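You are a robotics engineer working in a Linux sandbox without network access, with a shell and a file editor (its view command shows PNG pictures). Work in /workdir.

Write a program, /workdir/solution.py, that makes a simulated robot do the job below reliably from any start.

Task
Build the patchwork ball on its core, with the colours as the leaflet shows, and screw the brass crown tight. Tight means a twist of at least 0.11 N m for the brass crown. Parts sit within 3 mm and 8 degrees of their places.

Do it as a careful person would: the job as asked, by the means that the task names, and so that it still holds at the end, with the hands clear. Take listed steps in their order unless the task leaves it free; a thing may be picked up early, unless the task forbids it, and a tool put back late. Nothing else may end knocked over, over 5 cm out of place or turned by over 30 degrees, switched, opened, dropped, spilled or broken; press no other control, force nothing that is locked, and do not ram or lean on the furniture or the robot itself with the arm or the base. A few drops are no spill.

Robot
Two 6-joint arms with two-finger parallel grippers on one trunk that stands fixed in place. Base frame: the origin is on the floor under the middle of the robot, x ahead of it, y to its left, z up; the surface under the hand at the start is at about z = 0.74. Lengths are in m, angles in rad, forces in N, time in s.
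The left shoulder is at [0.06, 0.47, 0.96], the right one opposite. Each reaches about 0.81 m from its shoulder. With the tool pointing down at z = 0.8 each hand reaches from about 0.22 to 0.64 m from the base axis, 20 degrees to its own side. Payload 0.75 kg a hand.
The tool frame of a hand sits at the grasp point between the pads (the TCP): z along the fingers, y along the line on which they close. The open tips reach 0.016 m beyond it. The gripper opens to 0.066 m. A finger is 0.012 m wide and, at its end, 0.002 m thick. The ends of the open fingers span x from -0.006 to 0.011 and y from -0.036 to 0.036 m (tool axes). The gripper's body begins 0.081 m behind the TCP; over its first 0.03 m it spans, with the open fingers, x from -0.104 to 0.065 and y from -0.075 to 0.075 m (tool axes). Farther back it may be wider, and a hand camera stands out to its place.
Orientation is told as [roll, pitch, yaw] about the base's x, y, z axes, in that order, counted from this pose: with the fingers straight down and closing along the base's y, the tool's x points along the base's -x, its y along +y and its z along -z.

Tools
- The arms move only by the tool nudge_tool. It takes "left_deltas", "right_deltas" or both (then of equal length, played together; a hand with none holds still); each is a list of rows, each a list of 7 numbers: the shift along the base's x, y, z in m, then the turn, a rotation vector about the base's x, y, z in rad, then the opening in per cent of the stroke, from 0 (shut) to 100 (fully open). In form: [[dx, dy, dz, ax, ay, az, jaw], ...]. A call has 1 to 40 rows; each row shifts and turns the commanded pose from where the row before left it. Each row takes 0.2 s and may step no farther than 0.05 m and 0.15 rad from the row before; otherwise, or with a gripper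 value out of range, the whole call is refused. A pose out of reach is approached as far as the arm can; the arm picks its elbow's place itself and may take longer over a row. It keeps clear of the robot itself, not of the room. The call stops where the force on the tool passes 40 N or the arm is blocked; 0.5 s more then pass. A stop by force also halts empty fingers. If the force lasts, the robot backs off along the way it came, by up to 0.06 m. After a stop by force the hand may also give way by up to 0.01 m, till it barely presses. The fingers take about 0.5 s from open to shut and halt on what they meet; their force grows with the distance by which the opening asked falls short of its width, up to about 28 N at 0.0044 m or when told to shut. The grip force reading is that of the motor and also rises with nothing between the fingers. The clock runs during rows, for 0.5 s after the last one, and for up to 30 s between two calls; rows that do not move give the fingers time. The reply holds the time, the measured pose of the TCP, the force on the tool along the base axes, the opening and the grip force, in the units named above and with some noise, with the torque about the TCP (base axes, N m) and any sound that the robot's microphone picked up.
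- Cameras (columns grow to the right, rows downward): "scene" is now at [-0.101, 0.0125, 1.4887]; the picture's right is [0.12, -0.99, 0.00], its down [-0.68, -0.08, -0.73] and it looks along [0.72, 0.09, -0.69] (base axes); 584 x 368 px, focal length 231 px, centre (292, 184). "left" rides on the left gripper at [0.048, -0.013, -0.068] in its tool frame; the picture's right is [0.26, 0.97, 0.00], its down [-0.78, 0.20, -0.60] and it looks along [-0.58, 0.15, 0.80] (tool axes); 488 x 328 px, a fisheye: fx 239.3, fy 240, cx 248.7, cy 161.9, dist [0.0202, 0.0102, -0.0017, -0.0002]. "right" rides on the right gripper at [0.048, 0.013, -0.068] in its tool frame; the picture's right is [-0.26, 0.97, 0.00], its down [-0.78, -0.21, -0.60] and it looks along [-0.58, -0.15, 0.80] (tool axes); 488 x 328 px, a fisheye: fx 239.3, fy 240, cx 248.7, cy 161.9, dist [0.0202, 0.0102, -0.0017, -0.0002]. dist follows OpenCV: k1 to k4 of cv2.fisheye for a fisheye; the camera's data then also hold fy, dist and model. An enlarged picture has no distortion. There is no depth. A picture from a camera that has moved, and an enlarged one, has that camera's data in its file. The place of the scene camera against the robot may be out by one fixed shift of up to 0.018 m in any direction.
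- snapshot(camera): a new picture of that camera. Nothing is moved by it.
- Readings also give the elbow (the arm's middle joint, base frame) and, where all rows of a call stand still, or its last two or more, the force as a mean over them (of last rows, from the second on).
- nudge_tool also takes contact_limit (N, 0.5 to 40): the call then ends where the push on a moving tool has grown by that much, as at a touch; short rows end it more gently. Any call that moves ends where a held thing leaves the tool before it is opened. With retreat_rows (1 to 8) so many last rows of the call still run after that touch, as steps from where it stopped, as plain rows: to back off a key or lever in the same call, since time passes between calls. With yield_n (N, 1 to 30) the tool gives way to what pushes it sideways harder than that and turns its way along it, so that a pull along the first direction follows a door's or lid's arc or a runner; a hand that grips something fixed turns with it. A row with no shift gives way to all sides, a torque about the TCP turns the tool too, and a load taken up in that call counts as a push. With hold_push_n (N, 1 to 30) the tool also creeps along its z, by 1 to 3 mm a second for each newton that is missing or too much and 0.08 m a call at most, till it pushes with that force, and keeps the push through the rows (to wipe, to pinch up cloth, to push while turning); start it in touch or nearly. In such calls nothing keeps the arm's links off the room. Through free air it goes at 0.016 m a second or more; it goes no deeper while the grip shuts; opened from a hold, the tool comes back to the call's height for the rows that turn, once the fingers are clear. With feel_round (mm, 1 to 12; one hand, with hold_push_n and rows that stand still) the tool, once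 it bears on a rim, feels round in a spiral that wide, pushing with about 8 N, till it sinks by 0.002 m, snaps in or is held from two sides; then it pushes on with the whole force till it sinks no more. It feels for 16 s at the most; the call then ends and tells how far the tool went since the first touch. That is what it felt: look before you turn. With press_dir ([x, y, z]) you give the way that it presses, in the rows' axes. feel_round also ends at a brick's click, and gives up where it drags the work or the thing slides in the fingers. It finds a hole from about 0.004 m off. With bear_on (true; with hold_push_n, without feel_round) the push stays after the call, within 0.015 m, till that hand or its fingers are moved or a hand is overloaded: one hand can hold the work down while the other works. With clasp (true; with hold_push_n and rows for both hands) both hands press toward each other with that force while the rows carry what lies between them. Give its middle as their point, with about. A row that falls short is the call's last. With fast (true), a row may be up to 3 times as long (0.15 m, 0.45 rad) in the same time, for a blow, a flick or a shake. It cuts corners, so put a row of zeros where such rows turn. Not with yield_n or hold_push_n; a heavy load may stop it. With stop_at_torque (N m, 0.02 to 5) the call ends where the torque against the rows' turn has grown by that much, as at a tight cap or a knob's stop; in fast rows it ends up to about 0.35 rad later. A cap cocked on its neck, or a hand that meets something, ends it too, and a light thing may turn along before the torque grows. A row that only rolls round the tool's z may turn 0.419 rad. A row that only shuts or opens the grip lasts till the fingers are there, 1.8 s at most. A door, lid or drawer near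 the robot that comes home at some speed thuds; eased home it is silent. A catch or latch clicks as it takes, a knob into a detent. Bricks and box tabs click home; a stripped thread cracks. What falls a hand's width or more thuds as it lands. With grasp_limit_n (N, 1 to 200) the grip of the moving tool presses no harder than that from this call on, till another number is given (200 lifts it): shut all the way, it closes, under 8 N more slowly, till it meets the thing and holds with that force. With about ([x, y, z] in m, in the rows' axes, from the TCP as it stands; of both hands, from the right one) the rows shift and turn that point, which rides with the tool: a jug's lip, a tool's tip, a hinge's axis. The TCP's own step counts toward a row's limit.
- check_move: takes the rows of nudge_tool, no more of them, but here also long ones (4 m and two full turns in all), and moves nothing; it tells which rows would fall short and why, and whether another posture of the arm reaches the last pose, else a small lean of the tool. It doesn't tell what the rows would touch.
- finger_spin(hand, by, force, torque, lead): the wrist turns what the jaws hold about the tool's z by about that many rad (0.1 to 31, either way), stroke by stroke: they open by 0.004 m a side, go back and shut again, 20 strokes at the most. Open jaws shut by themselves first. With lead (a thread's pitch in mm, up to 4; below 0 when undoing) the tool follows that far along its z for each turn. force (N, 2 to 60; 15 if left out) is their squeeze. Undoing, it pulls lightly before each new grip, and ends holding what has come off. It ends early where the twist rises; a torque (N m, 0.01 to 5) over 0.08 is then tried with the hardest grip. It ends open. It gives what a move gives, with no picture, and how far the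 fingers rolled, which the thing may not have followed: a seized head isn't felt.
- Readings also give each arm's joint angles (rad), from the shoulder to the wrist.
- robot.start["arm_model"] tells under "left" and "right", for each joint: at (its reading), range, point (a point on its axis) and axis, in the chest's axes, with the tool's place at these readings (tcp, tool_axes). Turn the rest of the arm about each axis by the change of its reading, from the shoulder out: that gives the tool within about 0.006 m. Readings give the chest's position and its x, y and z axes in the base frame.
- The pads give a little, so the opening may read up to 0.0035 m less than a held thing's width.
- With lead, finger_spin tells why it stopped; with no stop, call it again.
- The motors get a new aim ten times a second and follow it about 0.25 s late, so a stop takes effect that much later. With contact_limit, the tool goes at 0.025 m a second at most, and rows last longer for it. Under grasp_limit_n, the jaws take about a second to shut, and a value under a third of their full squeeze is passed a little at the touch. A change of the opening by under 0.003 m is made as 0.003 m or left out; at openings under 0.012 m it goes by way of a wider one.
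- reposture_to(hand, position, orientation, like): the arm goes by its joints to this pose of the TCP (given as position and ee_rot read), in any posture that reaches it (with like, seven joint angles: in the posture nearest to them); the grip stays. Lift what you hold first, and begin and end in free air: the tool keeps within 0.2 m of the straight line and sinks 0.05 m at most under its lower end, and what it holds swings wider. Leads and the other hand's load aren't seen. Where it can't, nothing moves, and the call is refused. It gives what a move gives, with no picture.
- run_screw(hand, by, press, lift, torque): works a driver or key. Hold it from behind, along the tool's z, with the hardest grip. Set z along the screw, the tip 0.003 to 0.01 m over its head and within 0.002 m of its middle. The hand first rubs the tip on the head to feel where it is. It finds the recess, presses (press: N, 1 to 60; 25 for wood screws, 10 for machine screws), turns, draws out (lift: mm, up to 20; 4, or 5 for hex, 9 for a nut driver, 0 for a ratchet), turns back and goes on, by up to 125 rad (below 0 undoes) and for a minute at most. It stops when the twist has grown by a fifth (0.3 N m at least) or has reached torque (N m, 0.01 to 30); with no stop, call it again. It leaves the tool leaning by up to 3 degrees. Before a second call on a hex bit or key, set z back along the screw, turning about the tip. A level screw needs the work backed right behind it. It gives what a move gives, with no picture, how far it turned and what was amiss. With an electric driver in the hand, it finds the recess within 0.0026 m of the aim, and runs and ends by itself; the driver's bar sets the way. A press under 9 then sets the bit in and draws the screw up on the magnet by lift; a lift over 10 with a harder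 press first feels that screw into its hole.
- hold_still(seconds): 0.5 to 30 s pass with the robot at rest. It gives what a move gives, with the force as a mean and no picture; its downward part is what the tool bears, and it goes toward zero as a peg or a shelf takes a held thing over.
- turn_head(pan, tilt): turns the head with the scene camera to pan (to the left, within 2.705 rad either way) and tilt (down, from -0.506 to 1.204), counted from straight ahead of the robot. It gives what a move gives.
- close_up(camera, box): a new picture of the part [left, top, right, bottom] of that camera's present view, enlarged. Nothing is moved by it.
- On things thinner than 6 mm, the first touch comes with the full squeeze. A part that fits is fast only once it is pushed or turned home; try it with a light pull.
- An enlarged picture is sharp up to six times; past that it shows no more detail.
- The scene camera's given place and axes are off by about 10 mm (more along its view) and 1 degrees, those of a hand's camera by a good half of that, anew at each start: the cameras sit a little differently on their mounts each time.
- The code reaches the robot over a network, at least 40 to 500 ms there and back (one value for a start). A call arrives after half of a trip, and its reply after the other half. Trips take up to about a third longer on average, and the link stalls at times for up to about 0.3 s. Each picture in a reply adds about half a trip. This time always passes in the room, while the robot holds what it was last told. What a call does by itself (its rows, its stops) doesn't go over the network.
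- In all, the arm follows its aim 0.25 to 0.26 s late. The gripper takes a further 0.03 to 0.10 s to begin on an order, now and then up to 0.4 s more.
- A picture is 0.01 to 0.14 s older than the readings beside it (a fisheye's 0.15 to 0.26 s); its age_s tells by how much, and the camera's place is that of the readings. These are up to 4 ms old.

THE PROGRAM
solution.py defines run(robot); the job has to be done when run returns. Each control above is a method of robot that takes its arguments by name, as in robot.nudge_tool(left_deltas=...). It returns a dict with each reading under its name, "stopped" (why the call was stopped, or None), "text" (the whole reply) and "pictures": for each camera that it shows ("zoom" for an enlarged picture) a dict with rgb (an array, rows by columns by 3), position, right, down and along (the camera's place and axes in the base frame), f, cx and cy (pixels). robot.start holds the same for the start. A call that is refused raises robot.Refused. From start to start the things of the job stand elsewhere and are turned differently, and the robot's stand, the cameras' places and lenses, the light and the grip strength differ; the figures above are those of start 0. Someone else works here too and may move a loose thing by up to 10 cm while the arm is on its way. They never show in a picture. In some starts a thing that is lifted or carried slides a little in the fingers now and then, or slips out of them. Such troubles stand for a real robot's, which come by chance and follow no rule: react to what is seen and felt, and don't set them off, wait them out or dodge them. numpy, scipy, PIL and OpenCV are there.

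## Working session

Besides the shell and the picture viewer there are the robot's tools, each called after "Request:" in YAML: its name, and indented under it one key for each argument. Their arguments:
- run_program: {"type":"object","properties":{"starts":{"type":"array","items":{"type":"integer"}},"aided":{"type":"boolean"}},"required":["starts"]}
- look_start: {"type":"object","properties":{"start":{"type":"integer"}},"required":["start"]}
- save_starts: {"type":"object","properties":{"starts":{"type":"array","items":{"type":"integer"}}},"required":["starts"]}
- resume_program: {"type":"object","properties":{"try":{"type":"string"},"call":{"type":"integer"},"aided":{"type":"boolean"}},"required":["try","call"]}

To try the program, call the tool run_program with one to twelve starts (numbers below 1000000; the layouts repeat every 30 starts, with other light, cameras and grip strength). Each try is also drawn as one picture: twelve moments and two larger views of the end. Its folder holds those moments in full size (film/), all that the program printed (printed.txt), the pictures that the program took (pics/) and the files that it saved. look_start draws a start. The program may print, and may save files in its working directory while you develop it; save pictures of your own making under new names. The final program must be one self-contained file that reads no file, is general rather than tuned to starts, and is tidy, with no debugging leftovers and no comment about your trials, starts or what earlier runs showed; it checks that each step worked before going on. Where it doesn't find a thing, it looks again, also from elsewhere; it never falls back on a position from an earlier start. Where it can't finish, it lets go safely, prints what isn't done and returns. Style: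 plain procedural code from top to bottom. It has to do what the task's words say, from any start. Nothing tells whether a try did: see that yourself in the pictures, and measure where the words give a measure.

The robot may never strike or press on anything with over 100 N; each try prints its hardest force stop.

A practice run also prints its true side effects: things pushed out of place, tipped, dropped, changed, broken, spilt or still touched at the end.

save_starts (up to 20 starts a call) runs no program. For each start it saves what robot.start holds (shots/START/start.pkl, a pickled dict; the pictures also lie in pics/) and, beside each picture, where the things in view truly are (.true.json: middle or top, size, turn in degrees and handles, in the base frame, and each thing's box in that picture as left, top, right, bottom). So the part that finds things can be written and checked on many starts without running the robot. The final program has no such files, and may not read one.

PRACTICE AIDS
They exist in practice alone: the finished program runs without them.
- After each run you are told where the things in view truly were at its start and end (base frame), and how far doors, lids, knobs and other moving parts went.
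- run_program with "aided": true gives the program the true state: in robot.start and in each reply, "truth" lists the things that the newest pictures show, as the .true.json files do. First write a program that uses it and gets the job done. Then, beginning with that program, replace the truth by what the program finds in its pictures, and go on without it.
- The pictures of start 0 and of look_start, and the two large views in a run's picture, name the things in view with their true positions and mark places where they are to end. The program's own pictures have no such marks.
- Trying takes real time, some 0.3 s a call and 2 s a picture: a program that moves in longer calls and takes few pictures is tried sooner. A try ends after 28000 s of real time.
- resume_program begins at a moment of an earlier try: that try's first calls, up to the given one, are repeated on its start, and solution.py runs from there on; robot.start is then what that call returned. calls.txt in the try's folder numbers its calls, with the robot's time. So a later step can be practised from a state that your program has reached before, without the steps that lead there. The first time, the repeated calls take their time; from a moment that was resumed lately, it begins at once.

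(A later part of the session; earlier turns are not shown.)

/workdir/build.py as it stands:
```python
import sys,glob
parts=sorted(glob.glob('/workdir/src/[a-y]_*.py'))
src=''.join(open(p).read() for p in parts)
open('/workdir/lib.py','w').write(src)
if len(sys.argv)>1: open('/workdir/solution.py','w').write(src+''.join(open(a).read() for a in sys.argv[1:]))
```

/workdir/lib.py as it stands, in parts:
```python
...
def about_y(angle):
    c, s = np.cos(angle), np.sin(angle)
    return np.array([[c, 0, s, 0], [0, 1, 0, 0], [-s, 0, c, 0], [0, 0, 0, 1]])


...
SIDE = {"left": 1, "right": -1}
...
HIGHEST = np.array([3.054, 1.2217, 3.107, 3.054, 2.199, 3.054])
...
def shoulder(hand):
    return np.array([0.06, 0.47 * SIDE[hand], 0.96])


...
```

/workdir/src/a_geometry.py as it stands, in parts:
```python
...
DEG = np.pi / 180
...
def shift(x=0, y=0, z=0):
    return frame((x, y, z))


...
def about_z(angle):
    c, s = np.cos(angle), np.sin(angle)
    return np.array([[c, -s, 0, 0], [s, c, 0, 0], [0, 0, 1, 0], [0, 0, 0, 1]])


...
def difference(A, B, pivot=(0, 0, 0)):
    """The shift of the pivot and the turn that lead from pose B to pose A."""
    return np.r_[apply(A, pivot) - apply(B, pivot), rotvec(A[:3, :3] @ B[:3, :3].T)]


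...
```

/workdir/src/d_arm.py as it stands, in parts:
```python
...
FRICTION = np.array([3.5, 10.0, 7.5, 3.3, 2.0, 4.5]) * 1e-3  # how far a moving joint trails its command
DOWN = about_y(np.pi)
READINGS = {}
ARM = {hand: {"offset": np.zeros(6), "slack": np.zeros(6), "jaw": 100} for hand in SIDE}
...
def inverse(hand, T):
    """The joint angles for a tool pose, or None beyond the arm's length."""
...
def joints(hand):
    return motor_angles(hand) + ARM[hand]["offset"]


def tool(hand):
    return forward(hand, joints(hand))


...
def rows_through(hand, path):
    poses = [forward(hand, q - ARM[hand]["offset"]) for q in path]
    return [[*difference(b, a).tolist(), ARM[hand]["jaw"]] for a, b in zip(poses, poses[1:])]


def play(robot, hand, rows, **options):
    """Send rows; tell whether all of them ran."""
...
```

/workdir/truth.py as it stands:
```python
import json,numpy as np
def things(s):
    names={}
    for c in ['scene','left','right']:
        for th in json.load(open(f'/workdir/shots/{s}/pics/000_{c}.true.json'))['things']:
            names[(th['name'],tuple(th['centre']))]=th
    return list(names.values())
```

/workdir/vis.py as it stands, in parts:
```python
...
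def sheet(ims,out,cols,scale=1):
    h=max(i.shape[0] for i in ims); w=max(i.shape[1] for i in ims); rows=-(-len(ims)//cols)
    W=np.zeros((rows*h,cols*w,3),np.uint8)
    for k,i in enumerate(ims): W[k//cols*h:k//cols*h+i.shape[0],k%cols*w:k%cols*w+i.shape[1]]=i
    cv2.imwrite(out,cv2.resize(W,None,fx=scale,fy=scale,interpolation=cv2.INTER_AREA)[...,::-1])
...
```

```bash
cd /workdir; head -50 runs/010_start10/printed.txt | cut -c1-120; head -8 runs/010_start10/calls.txt
```

```text
centre 0 hold 0
   0 [  5.6  -6.3  20.3 -14.4  -4.    6.9] [-2.3  4.1 -2.7] [0.1 1.  0.2] [0.2, -1.9, 3.8]
   1 [-0.5  6.7 -5.2  1.6  7.8 -1. ] [-0.2  0.4 -1.8] [0.5 0.2 0. ] [-4.9, 9.1, -1.7]
   2 [-0.8  1.5  4.1 -1.6 -8.9  5.7] [-0.4 -0.8 -1.9] [-0.2 -0.  -0.3] [5.6, -12.6, -0.9]
   3 [-1.   0.5 -7.8  3.4  5.8 -5.1] [ 0.6 -0.9  2. ] [ 0.  -0.2  0.2] [-1.5, 1.5, -4.3]
   4 [-0.3 -1.   5.6 -2.1 -4.9 -4.7] [-0.8  0.2 -1.1] [-0.1  0.1  0.3] [6.1, -12.5, -1.4]
   creep [-0.2  0.5  0.5  1.6  1.2 -0. ]
   0 [-16.9   9.  -34.3  37.7  51.9 -26.1] [ 1.1 -0.6  5.9] [ 2.3 -0.9 -0.5] [3.6, -8.3, -1.0]
   1 [ 0.5  2.1 -6.  -2.8  8.4  2.3] [-0.1 -0.4  0.8] [ 0.2  0.2 -0. ] [4.3, -8.1, -1.5]
   2 [ 1.1 -2.3  4.8 -3.9 -8.7  3.5] [-0.1 -0.3 -0.4] [-0.4 -0.  -0. ] [6.8, -8.2, -1.9]
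   3 [ 0.9  3.2 -1.7  3.8  4.8 -2.5] [ 0.6  1.  -0.7] [0.4 0.  0.1] [-3.9, 7.8, -0.7]
   4 [-0.1 -1.3  0.7 -4.5 -3.7  3.6] [-0.4 -0.9  0.3] [-0.3  0.1 -0.1] [4.9, -8.1, -1.5]
   creep [-0.6  0.2 -0.4 -0.  -0.   0. ]
   0 [  9.4   6.1  -5.3 -14.3   9.1  17.1] [ 0.8  1.  -1. ] [ 0.   0.9 -0.1] [-5.6, 6.6, 0.1]
   1 [ 2.7  3.5 -3.8 -3.9  2.2 -4.3] [ 0.7 -0.3 -0.4] [-0.   0.2  0.5] [7.1, -8.4, -1.2]
   2 [-1.3 -1.   3.   2.9 -3.5 -1.3] [-0.1  0.2 -0.4] [ 0.  -0.2 -0.1] [6.0, -8.5, -1.4]
   3 [-0.4 -1.4  2.5 -2.5 -1.   3.9] [-0.8  0.1 -0.1] [-0.1  0.1 -0.2] [-5.6, 7.4, -0.4]
   4 [-1.2  2.7 -4.   3.6  2.9 -3.6] [ 0.5 -0.4  0. ] [ 0.2 -0.1  0. ] [-4.3, 7.1, -0.4]
   creep [ 0.5 -0.4  0.3  0.1 -1.   1. ]
   0 [ 10.5  -3.2   2.3 -34.5  19.   24. ] [-4.3  2.   0.8] [-0.4  2.   0.1] [-3.4, 3.3, -2.9]
   1 [  2.9  12.6 -16.4   0.3   5.7  12.2] [ 3.2 -2.  -0.7] [ 0.1  0.1 -0.5] [-4.9, 7.3, 0.0]
   2 [-2.4 -0.5  0.1  7.5 -3.2 -9.3] [ 0.7 -0.3  0.2] [ 0.1 -0.4  0.2] [7.6, -6.9, -1.8]
   3 [-1.5 -1.6  3.2 -3.9  3.8 -2.3] [-2.1  0.5 -0.2] [0.1 0.3 0.1] [-1.4, 0.7, 2.5]
   4 [ 0.9  0.4 -2.9 -0.5 -1.5  6.6] [ 1.  -0.8  0.6] [-0.2 -0.1 -0.3] [-5.9, 6.1, 0.2]
   creep [ 1.5 -0.6  0.1 -1.2 -5.5  0. ]
centre 0 hold 2
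   0 [ -8.6  26.6 -32.4  19.3  33.6 -10.9] [-1.   0.1 -4.8] [ 1.9 -0.3 -0. ] [-7.0, 15.7, -1.3]
   1 [ 3.6  6.8 -0.7 -1.9  0.9  0.2] [ 1.2  1.1 -3.5] [0.3 0.3 0.2] [8.4, -17.9, -0.8]
   2 [-0.4  0.1  1.8  4.  -2.   1.4] [ 0.5  0.3 -0.6] [ 0.1 -0.2 -0.1] [9.4, -16.6, 0.1]
   3 [-2.  -0.8 -6.9  2.   3.7 -7. ] [-0.2 -1.2  2.5] [-0.2 -0.2  0.3] [1.1, -3.0, -4.1]
   4 [ 1.1 -2.9  7.  -7.1 -5.9  5.4] [-0.9 -0.1 -0.5] [-0.3  0.3 -0.2] [2.1, -4.9, 3.2]
   creep [ 0.1  0.1 -0.9  3.6  1.8  1. ]
   0 [  5.6 -22.2  -7.9  -8.5  20.5  10.6] [ 0.3  0.4 10. ] [-0.7  0.1 -0.1] [3.1, -7.4, -1.6]
   1 [ 3.3  1.   1.  -2.   1.2  3.2] [ 0.3  1.  -0.6] [0.1 0.2 0.1] [1.2, -0.3, 4.4]
   2 [-0.1 -1.1  0.8  1.3 -8.2 -2.8] [ 0.9 -1.1  0.2] [-0.4 -0.3  0.1] [2.3, -1.6, -4.1]
   3 [-2.6  0.  -1.9 -2.   5.1 -2.7] [-1.3 -0.4  0.5] [0.1 0.2 0.1] [-3.0, 4.4, 1.0]
   4 [-1.3  4.3 -1.6  1.8  4.5  3.7] [-0.5  0.4 -1.1] [ 0.4  0.1 -0.3] [0.4, -1.6, 3.8]
   creep [-0.2  0.5 -0.5  1.   0.1 -0. ]
   0 [ 15.   10.6  -8.9 -30.2  10.6  22.9] [ 1.   0.4 -2.2] [-0.1  1.7  0.2] [-5.7, 9.2, 0.5]
   1 [-1.5  2.3  1.3  2.9 -1.2 -2. ] [-0.3  0.2 -1.4] [ 0.2 -0.1 -0. ] [4.7, -7.4, -1.2]
   2 [-1.8  0.3 -2.3  3.2  2.5 -2.4] [-0.1 -0.3  0.5] [ 0.1 -0.1 -0. ] [-0.4, 1.1, -4.6]
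   3 [-1.6 -1.9  4.8 -1.5 -7.2 -0.4] [-0.9 -0.5 -0.5] [-0.3 -0.  -0. ] [5.6, -11.5, -1.3]
   4 [-1.3  0.3 -4.5  6.8  9.2  0.8] [0.4 0.7 1.1] [ 0.4 -0.2 -0.3] [-4.8, 9.3, -0.7]
   creep [ 0.6 -0.5  0.2 -1.6 -1.2 -0. ]
   0 [-15.1   6.2 -14.3  23.8  18.3 -31.6] [-1.  -1.5  1.4] [ 1.1 -0.8  0.3] [3.6, -9.0, -2.1]
   1 [ 1.2 -2.3  2.7  1.7 -2.7 -2.3] [0.6 0.6 0.2] [-0.1 -0.1  0.2] [4.0, -8.5, -1.2]
   2 [ 1.9 -1.7  1.7 -2.2  0.4  4.3] [0.1 0.7 0.2] [-0.   0.1 -0.1] [-3.0, 6.0, 0.1]
   3 [-1.6  2.7 -2.9  6.4  3.  -5.2] [ 0.6  0.1 -0.3] [ 0.3 -0.2  0. ] [-2.8, 8.8, -0.2]
   4 [ 0.4  0.   1.1 -9.3 -1.4  6.1] [-1.3 -0.6 -0.3] [-0.2  0.4 -0.1] [4.1, -9.0, -0.9]
   creep [-0.   0.4  0.1 -0.  -0.  -0. ]
1 3.1 s nudge_tool
2 7.1 s nudge_tool
3 8.1 s nudge_tool
4 9.2 s nudge_tool
5 10.2 s nudge_tool
6 11.2 s nudge_tool
7 15.0 s hold_still
8 19.1 s nudge_tool
```

```bash
cd /workdir; cat > exp/e1.py <<'E'

import pickle
np.set_printoptions(precision=2,suppress=True,linewidth=170)
LOG=[]
def sag(q):
    e=0.306*np.sin(q[1]+.196); f=0.3*np.sin(q[1]+q[2])
    return -np.array([0,0.05*e+0.031*f,0.031*f,0,0,0])
def follow(robot,hand,goal,n,hold,bs,gain,dead):
    q=joints(hand); a=ARM[hand]; d=(goal-q); m=abs(d)>dead; d=d*gain*m
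    s=np.where(m,bs*FRICTION*np.sign(d),a['slack'])
    path=[q+a['slack']+sag(q)]+[q+d*(i+1)/n+a['slack']+(s-a['slack'])*(i+1)/n+sag(q+d*(i+1)/n) for i in range(n)]; path+=[path[-1]]*hold
    play(robot,hand,rows_through(hand,path)); a['slack']=s
    LOG.append((n,q,path[-1]-path[0],joints(hand)-q))
def run(robot):
    READINGS.update(robot.start); h='left'
    follow(robot,'right',inverse('right',shift(.3,-.4,1.05)@DOWN),12,0,1,1,0)
    for bs,gain,n,dead in((0,.8,1,0),(.3,.8,1,0),(.3,.8,3,0),(.55,.8,3,0),(.55,.8,3,.0012),(.4,.6,2,.0008)):
      rng=np.random.default_rng(0); E=[]
      for k in range(6):
        T=shift(.28+rng.uniform(-.04,.04),rng.uniform(-.02,.2),.9)@about_z(rng.uniform(-1,1))@DOWN; g=inverse(h,T); e=[]
        for it in range(7):
            follow(robot,h,g,16,1,bs,1,0) if it==0 else follow(robot,h,g,n,0,bs,gain,dead)
            d=difference(tool(h),T); e.append([norm(d[:2])*1e3,abs(d[2])*1e3,norm(d[3:])/DEG])
        E.append(e)
      print(bs,gain,n,dead); print(np.sqrt((np.array(E)**2).mean(0)).T)
    pickle.dump(LOG,open('log.pkl','wb'))
E
python3 build.py exp/e1.py
```

```text
(no output)
```

Request:
run_program:
  starts: [10]
  aided: true

```text
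start 10: the program ran to its end; ended at 425 s after 253 calls; force stops 0; side effects: none; picture: runs/011_start10/film.png
truly, at the start (base frame, m): ball core stand middle [0.408, 0.047, 0.81], turned 4.0 degrees; red ball segment middle [0.457, 0.287, 0.773], turned -179.0 degrees; blue ball segment middle [0.549, 0.209, 0.773], turned -179.0 degrees; cream ball segment middle [0.456, 0.367, 0.773], turned -179.0 degrees; red ball segment middle [0.546, 0.369, 0.773], turned -179.0 degrees; blue ball segment middle [0.547, 0.289, 0.773], turned -179.0 degrees; cream ball segment middle [0.459, 0.207, 0.773], turned -179.0 degrees; blue ball segment middle [0.708, -0.146, 0.761], turned 18.0 degrees; cream ball segment middle [0.524, -0.361, 0.761], turned -33.0 degrees; red ball segment middle [0.341, -0.255, 0.761], turned 86.0 degrees; blue ball segment middle [0.286, -0.073, 0.761], turned 93.0 degrees; cream ball segment middle [0.664, -0.263, 0.761], turned -174.0 degrees; red ball segment middle [0.352, -0.147, 0.761], turned -71.0 degrees; gold braid ring middle [0.595, -0.151, 0.768], turned -95.0 degrees; brass crown middle [0.599, -0.004, 0.756], turned 56.0 degrees; ring rest middle [0.595, -0.151, 0.752], turned -95.0 degrees
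truly, at the end (base frame, m): ball core stand middle [0.408, 0.047, 0.81], turned 4.0 degrees; red ball segment middle [0.457, 0.287, 0.773], turned -179.0 degrees; blue ball segment middle [0.549, 0.209, 0.773], turned -179.0 degrees; cream ball segment middle [0.456, 0.367, 0.773], turned -179.0 degrees; red ball segment middle [0.546, 0.369, 0.773], turned -179.0 degrees; blue ball segment middle [0.547, 0.289, 0.773], turned -179.0 degrees; cream ball segment middle [0.459, 0.207, 0.773], turned -179.0 degrees; blue ball segment middle [0.708, -0.146, 0.761], turned 18.0 degrees; cream ball segment middle [0.524, -0.361, 0.761], turned -33.0 degrees; red ball segment middle [0.341, -0.255, 0.761], turned 86.0 degrees; blue ball segment middle [0.286, -0.073, 0.761], turned 93.0 degrees; cream ball segment middle [0.664, -0.263, 0.761], turned -174.0 degrees; red ball segment middle [0.352, -0.147, 0.761], turned -71.0 degrees; gold braid ring middle [0.595, -0.151, 0.768], turned -95.0 degrees; brass crown middle [0.599, -0.004, 0.756], turned 56.0 degrees; segment peg board middle [0.516, 0.288, 0.757], turned -89.0 degrees
0 0.8 1 0
[[3.65 1.37 1.21 1.26 1.4  1.57 1.37]
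 [4.24 1.26 0.8  0.97 0.8  0.94 0.97]
 [0.64 0.37 0.38 0.33 0.34 0.32 0.38]]
0.3 0.8 1 0
[[3.07 1.53 1.03 1.37 1.77 1.03 1.24]
 [2.38 1.14 0.82 0.84 1.42 1.4  1.28]
 [0.57 0.44 0.28 0.29 0.45 0.33 0.43]]
0.3 0.8 3 0
[[2.44 1.47 0.91 1.41 1.22 1.57 1.36]
 [2.3  1.41 0.84 0.81 0.86 3.07 1.59]
 [0.56 0.43 0.27 0.28 0.37 0.37 0.44]]
0.55 0.8 3 0
[[1.72 0.91 1.32 1.32 1.23 1.06 1.2 ]
 [2.11 0.88 1.07 2.25 1.46 0.71 0.7 ]
 [0.52 0.34 0.28 0.41 0.3  0.29 0.33]]
0.55 0.8 3 0.0012
[[1.91 0.94 1.3  0.47 0.92 1.56 1.02]
 [1.67 0.81 0.39 1.01 1.11 0.83 1.11]
 [0.52 0.27 0.28 0.23 0.2  0.37 0.27]]
0.4 0.6 2 0.0008
[[1.85 1.02 1.07 1.42 0.82 1.22 1.11]
 [2.23 1.38 0.99 0.71 0.45 0.46 1.1 ]
 [0.49 0.34 0.3  0.36 0.29 0.29 0.35]]
```

```bash
cd /workdir; python3 -c "
import pickle,numpy as np
np.set_printoptions(precision=1,suppress=True,linewidth=170)
L=pickle.load(open('runs/011_start10/log.pkl','rb'))[1:]
for i in list(range(0,21))+list(range(168,189)):
    n,q,c,d=L[i]; print(n,'cmd',c*1e3,'  moved',d*1e3) if n<10 else print()
"
```

```text
1 cmd [-2.   4.9  5.  -1.8 -9.4  6.6]   moved [ -2.9   1.    8.4   1.9 -20.3   4.5]
1 cmd [ 0.4  4.1 -1.8 -3.3  6.8  3. ]   moved [-0.3  2.8  3.3 -3.8  3.5  4.9]
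1 cmd [ 0.6  1.9 -4.4 -0.3  4.1 -0.9]   moved [-0.   3.2 -1.3 -1.2  5.   0.3]
1 cmd [ 0.6 -0.7 -3.3  0.7  0.1 -1.1]   moved [ 0.3  1.8 -3.5 -0.7  5.6  0.5]
1 cmd [ 0.4 -2.1 -0.6  1.2 -4.4 -1.5]   moved [-0.7  0.8 -1.4  0.7 -3.4  1.1]
1 cmd [ 0.9 -2.7  0.5  0.7 -1.7 -2.4]   moved [-0.  -0.4  0.4  0.5 -2.9 -0.2]

1 cmd [  3.6 -16.1  12.   -4.3  -2.6  -1.1]   moved [  2.7 -16.1   9.8  -1.   -1.2  -3.8]
1 cmd [ 1.4 -3.4  4.1 -3.5 -1.6  2. ]   moved [  5.7  -4.5   6.6 -10.9  -1.9   4.1]
1 cmd [-3.1  0.1 -1.1  5.2 -0.1 -1.3]   moved [ 0.  -0.3 -0.   7.2 -3.  -3.6]
1 cmd [-3.1  0.4 -1.1 -0.5  2.3  1.5]   moved [-1.1 -2.6  1.7  0.4 -0.  -3.3]
1 cmd [-2.3  2.4 -2.5 -0.8  2.3  4.1]   moved [-1.2 -0.2 -0.9 -2.1  6.8  1.8]
1 cmd [-1.3  2.6 -1.7  0.8 -3.1  2.7]   moved [ 1.2 -0.  -0.4 -4.2 -4.9 12.3]

1 cmd [ 8.  10.9 -7.9 -2.3 -0.3  8. ]   moved [ 7.4  9.8 -6.  -4.5 -2.7 11.4]
1 cmd [ 2.1  3.2 -3.1  1.3  1.9 -1.1]   moved [ 4.2  3.9 -1.4 -3.3  0.3  5.8]
1 cmd [-1.3  0.1 -2.   4.   1.7 -5.7]   moved [ 2.5  1.7 -4.4  0.   2.7  2.5]
1 cmd [-3.3 -1.2  1.5  4.  -0.5 -7.7]   moved [ 0.1  2.3 -4.6  6.1  3.7 -7.7]
1 cmd [-3.4 -3.   5.2 -0.9 -3.5 -1.6]   moved [-0.2 -0.9  1.   0.8 -2.8 -2.6]
1 cmd [-3.2 -2.3  4.4 -1.6 -1.3  0.5]   moved [-1.9  0.   0.3 -1.1 -2.1 -1.4]

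3 cmd [-3.5  7.7 -9.9  0.   7.9 -8.7]   moved [ -2.   13.7 -19.9   0.4  16.4  -2.2]
3 cmd [ -1.9 -14.1  14.3   0.   -7.4  -2. ]   moved [-0.1  0.3 -1.2 -1.2 -4.3  0.2]
3 cmd [-1.8 -3.4  7.   1.4 -1.7 -2.2]   moved [-2.4  0.3  8.9  1.1 -3.  -2.7]
3 cmd [ 0.  -3.7 -0.   0.   0.   0. ]   moved [-1.4 -0.6  2.1  2.2 -2.1 -3.1]
3 cmd [  5.1  -3.2 -10.1  -4.9   4.6   7.4]   moved [-1.5 -2.7  1.6 -6.5  2.2  6.4]
3 cmd [ 2.5 -1.  -3.   7.6  0.  -7.6]   moved [ 1.  -2.2 -0.8  5.3 -3.3 -2.6]

3 cmd [  1.6  -4.5  14.4  -1.9 -17.8   6.3]   moved [  0.1  -5.4  12.8  -0.2 -13.7  -1.8]
3 cmd [ 1.6  0.   4.2 -1.8 -6.8  2.8]   moved [ -0.4  -4.4   8.    2.3 -13.5  -0.6]
3 cmd [  1.9  14.2 -10.5  -3.7   6.2   3.3]   moved [ 5.3 -0.1  0.5 -8.   1.6  7.3]
3 cmd [-6.2  3.2 -2.7  6.4  2.6 -7.5]   moved [-0.4  3.1 -0.4  0.2  3.7 -0.5]
3 cmd [-2.  -0.  -2.4  2.6  0.  -2.1]   moved [ 0.   0.1 -0.5  0.3 -0.5 -0.1]
3 cmd [-2.1 -0.  -2.   2.3  0.  -2. ]   moved [ 0.2  2.6 -3.6  5.5  2.5 -4.5]

3 cmd [ 2.5  3.7 -1.5  8.3  1.8 -6.3]   moved [ 1.   5.  -4.5  8.9  5.3 -3. ]
3 cmd [ 1.7  0.  10.4 -6.1 -4.7  6. ]   moved [ 1.9  1.9  0.9 -3.7 -6.6  1.6]
3 cmd [  0.  -12.7   1.4   0.    5.    0. ]   moved [ 0.9 -0.7  1.5 -2.4  1.6  1.9]
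3 cmd [ 0.  -1.1 -0.   6.1  1.5 -6.7]   moved [ 0.5 -1.4  2.  -0.  -0.7  0.5]
3 cmd [ 0.  -0.  -9.7  2.5  2.1 -2.2]   moved [ 0.3  0.4 -1.3  5.8  6.  -6.3]
3 cmd [-5.   0.   0.  -5.8 -5.   7.8]   moved [ 0.2  0.9 -3.2 -0.6  1.4  0.5]
```

```bash
cd /workdir; ls -l --time-style=full-iso runs/009_start10 runs/009_start29 runs/010_start10 runs/011_start10 | cut -c30-; ls -l --time-style=full-iso runs/009_start10/pics runs/009_start29/pics | sed -n '3p;20p;80p;100p;120p;180p'; tail -1 runs/009_start10/calls.txt; tail -1 runs/009_start29/calls.txt
```

```text
1916 1970-01-01 00:00:00.000000000 +0000 calls.txt
4096 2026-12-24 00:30:11.160027804 +0000 film
5127 1970-01-01 00:00:00.000000000 +0000 film.png
9748 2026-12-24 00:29:58.752027280 +0000 log.pkl
4096 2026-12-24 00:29:52.676191076 +0000 pics
   0 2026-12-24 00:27:00.040978677 +0000 printed.txt
1270 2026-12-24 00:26:59.459718472 +0000 solution.py



1894 1970-01-01 00:00:00.000000000 +0000 calls.txt
4096 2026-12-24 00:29:54.092027084 +0000 film
6156 1970-01-01 00:00:00.000000000 +0000 film.png
0189 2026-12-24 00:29:41.912026570 +0000 log.pkl
4096 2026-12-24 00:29:36.345467385 +0000 pics
   0 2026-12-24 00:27:00.312486302 +0000 printed.txt
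1270 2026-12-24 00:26:59.692692348 +0000 solution.py



075 1970-01-01 00:00:00.000000000 +0000 calls.txt
096 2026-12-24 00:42:31.700059038 +0000 film
629 1970-01-01 00:00:00.000000000 +0000 film.png
096 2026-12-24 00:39:21.171383285 +0000 pics
867 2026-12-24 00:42:17.200058427 +0000 printed.txt
239 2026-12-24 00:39:20.292895807 +0000 solution.py



643 1970-01-01 00:00:00.000000000 +0000 calls.txt
096 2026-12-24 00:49:37.624077003 +0000 film
949 1970-01-01 00:00:00.000000000 +0000 film.png
589 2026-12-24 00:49:18.744076207 +0000 log.pkl
096 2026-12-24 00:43:31.447711816 +0000 pics
772 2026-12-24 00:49:18.740704329 +0000 printed.txt
573 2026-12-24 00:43:30.944603996 +0000 solution.py
-rw-r--r-- 1 agent agent    274 1970-01-01 00:00:00.000000000 +0000 000_left.json
-rw-r--r-- 1 agent agent 275848 1970-01-01 00:00:00.000000000 +0000 015_zoom.png
-rw-r--r-- 1 agent agent 298219 1970-01-01 00:00:00.000000000 +0000 088_zoom.png
-rw-r--r-- 1 agent agent 289384 1970-01-01 00:00:00.000000000 +0000 111_zoom.png
-rw-r--r-- 1 agent agent    200 1970-01-01 00:00:00.000000000 +0000 015_zoom.json
-rw-r--r-- 1 agent agent    199 1970-01-01 00:00:00.000000000 +0000 087_zoom.json
95 130.5 s nudge_tool
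95 106.5 s nudge_tool
```

```bash
cd /workdir; python3 build.py; python3 -c "
from truth import *
from lib import *
R={}
for s in range(30):
    for t in things(s):
        n=t['name']; c=np.array(t['centre']); d=[norm(c[:2]-shoulder(h)[:2]) for h in SIDE]
        k='lower' if 'segment' in n and t['tilt']>90 else 'upper' if 'ball segment' in n else n
        R.setdefault(k,[]).append((round(min(d),3),s))
for k,v in R.items(): print(k,len(v),sorted(v)[::-1][:12])
for z in (.755,.765,.785,.85):
  o=[]
  for t in range(0,75,5):
    best=0
    for r in np.arange(.5,.8,.002):
        q=inverse('left',shift(.06+r,.47,z)@about_y(-t*DEG)@DOWN)
        if q is not None and q[1]<HIGHEST[1]-.03 and q[2]>.15 and abs(q[3])<1: best=r
    o.append((t,round(best,3)))
  print(z,o)
" | sed 's/np.float64//g'
```

```text
ball core stand 30 [((0.697), 6), ((0.688), 9), ((0.686), 12), ((0.682), 1), ((0.674), 21), ((0.673), 14), ((0.673), 4), ((0.671), 20), ((0.671), 11), ((0.67), 19), ((0.669), 27), ((0.668), 26)]
lower 180 [((0.72), 25), ((0.689), 25), ((0.685), 28), ((0.668), 25), ((0.664), 5), ((0.639), 25), ((0.637), 5), ((0.634), 28), ((0.63), 4), ((0.622), 28), ((0.622), 17), ((0.619), 5)]
upper 180 [((0.741), 3), ((0.735), 8), ((0.733), 8), ((0.732), 27), ((0.73), 19), ((0.729), 23), ((0.727), 17), ((0.724), 10), ((0.72), 24), ((0.719), 29), ((0.717), 23), ((0.715), 24)]
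gold braid ring 30 [((0.731), 3), ((0.709), 9), ((0.7), 13), ((0.693), 19), ((0.693), 7), ((0.684), 29), ((0.678), 15), ((0.678), 2), ((0.675), 21), ((0.665), 16), ((0.664), 22), ((0.662), 26)]
brass crown 30 [((0.733), 5), ((0.722), 3), ((0.721), 18), ((0.721), 0), ((0.713), 10), ((0.71), 8), ((0.699), 22), ((0.697), 2), ((0.696), 11), ((0.686), 29), ((0.684), 23), ((0.683), 16)]
segment peg board 22 [((0.609), 28), ((0.517), 14), ((0.511), 9), ((0.508), 24), ((0.498), 12), ((0.497), 2), ((0.496), 13), ((0.486), 11), ((0.478), 0), ((0.473), 3), ((0.47), 1), ((0.464), 15)]
ring rest 6 [((0.665), 16), ((0.661), 8), ((0.66), 17), ((0.641), 23), ((0.623), 10), ((0.615), 4)]
cream lantern panel 2 [((0.595), 5), ((0.54), 25)]
0.755 [(0, (0.594)), (5, (0.61)), (10, (0.628)), (15, (0.644)), (20, (0.66)), (25, (0.674)), (30, (0.686)), (35, (0.698)), (40, (0.708)), (45, (0.716)), (50, (0.722)), (55, (0.726)), (60, 0), (65, 0), (70, 0)]
0.765 [(0, (0.596)), (5, (0.612)), (10, (0.63)), (15, (0.646)), (20, (0.662)), (25, (0.676)), (30, (0.69)), (35, (0.702)), (40, (0.712)), (45, (0.72)), (50, (0.726)), (55, (0.73)), (60, 0), (65, 0), (70, 0)]
0.785 [(0, (0.598)), (5, (0.616)), (10, (0.632)), (15, (0.65)), (20, (0.664)), (25, (0.68)), (30, (0.694)), (35, (0.706)), (40, (0.718)), (45, (0.728)), (50, (0.734)), (55, (0.74)), (60, (0.742)), (65, 0), (70, 0)]
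0.85 [(0, (0.598)), (5, (0.616)), (10, (0.632)), (15, (0.65)), (20, (0.668)), (25, (0.684)), (30, (0.7)), (35, (0.714)), (40, (0.728)), (45, (0.74)), (50, (0.75)), (55, (0.758)), (60, (0.766)), (65, (0.77)), (70, (0.772))]
```

```bash
cd /workdir; python3 -c "
import pickle,numpy as np
from vis import sheet
L=pickle.load(open('runs/007_start10/log.pkl','rb'))
print([t for t,r in L if t!='mv'])
ims=[r['pictures']['zoom']['rgb'] for t,r in L if t in('ring','crown') and 'zoom' in r['pictures']]
print(len(ims))
V=pickle.load(open('coreviews2.pkl','rb'))
sheet(ims[::2][:6]+[V[0][0]['rgb'],V[0][3]['rgb']],'pics/a.png',4,.8)
"
```

```text
['full seg', 'seg', 'full seg', 'seg', 'full seg', 'seg', 'full seg', 'seg', 'full seg', 'seg', 'full seg', 'seg', 'full seg', 'seg', 'full seg', 'seg', 'full seg', 'seg', 'full seg', 'seg', 'full seg', 'seg', 'full seg', 'seg', 'full seg', 'seg', 'full seg', 'seg', 'full seg', 'seg', 'full seg', 'seg', 'full ring', 'ring', 'full ring', 'ring', 'full crown', 'crown', 'full crown', 'crown', 'sweep', 'sweep', 'sweep', 'sweep', 'sweep', 'sweep', 'sweep', 'sweep', 'sweep', 'sweep', 'sweep', 'sweep', 'sweep', 'sweep', 'sweep', 'sweep', 'sweep', 'sweep', 'sweep', 'sweep', 'sweep', 'sweep', 'sweep', 'sweep', 'sweep', 'sweep', 'sweep', 'sweep', 'sweep', 'sweep', 'sweep', 'sweep', 'sweep', 'sweep', 'sweep', 'sweep', 'sweep', 'sweep', 'sweep', 'sweep', 'sweep', 'sweep', 'sweep', 'sweep', 'sweep', 'sweep', 'sweep', 'sweep', 'sweep', 'sweep', 'sweep', 'sweep']
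4
```

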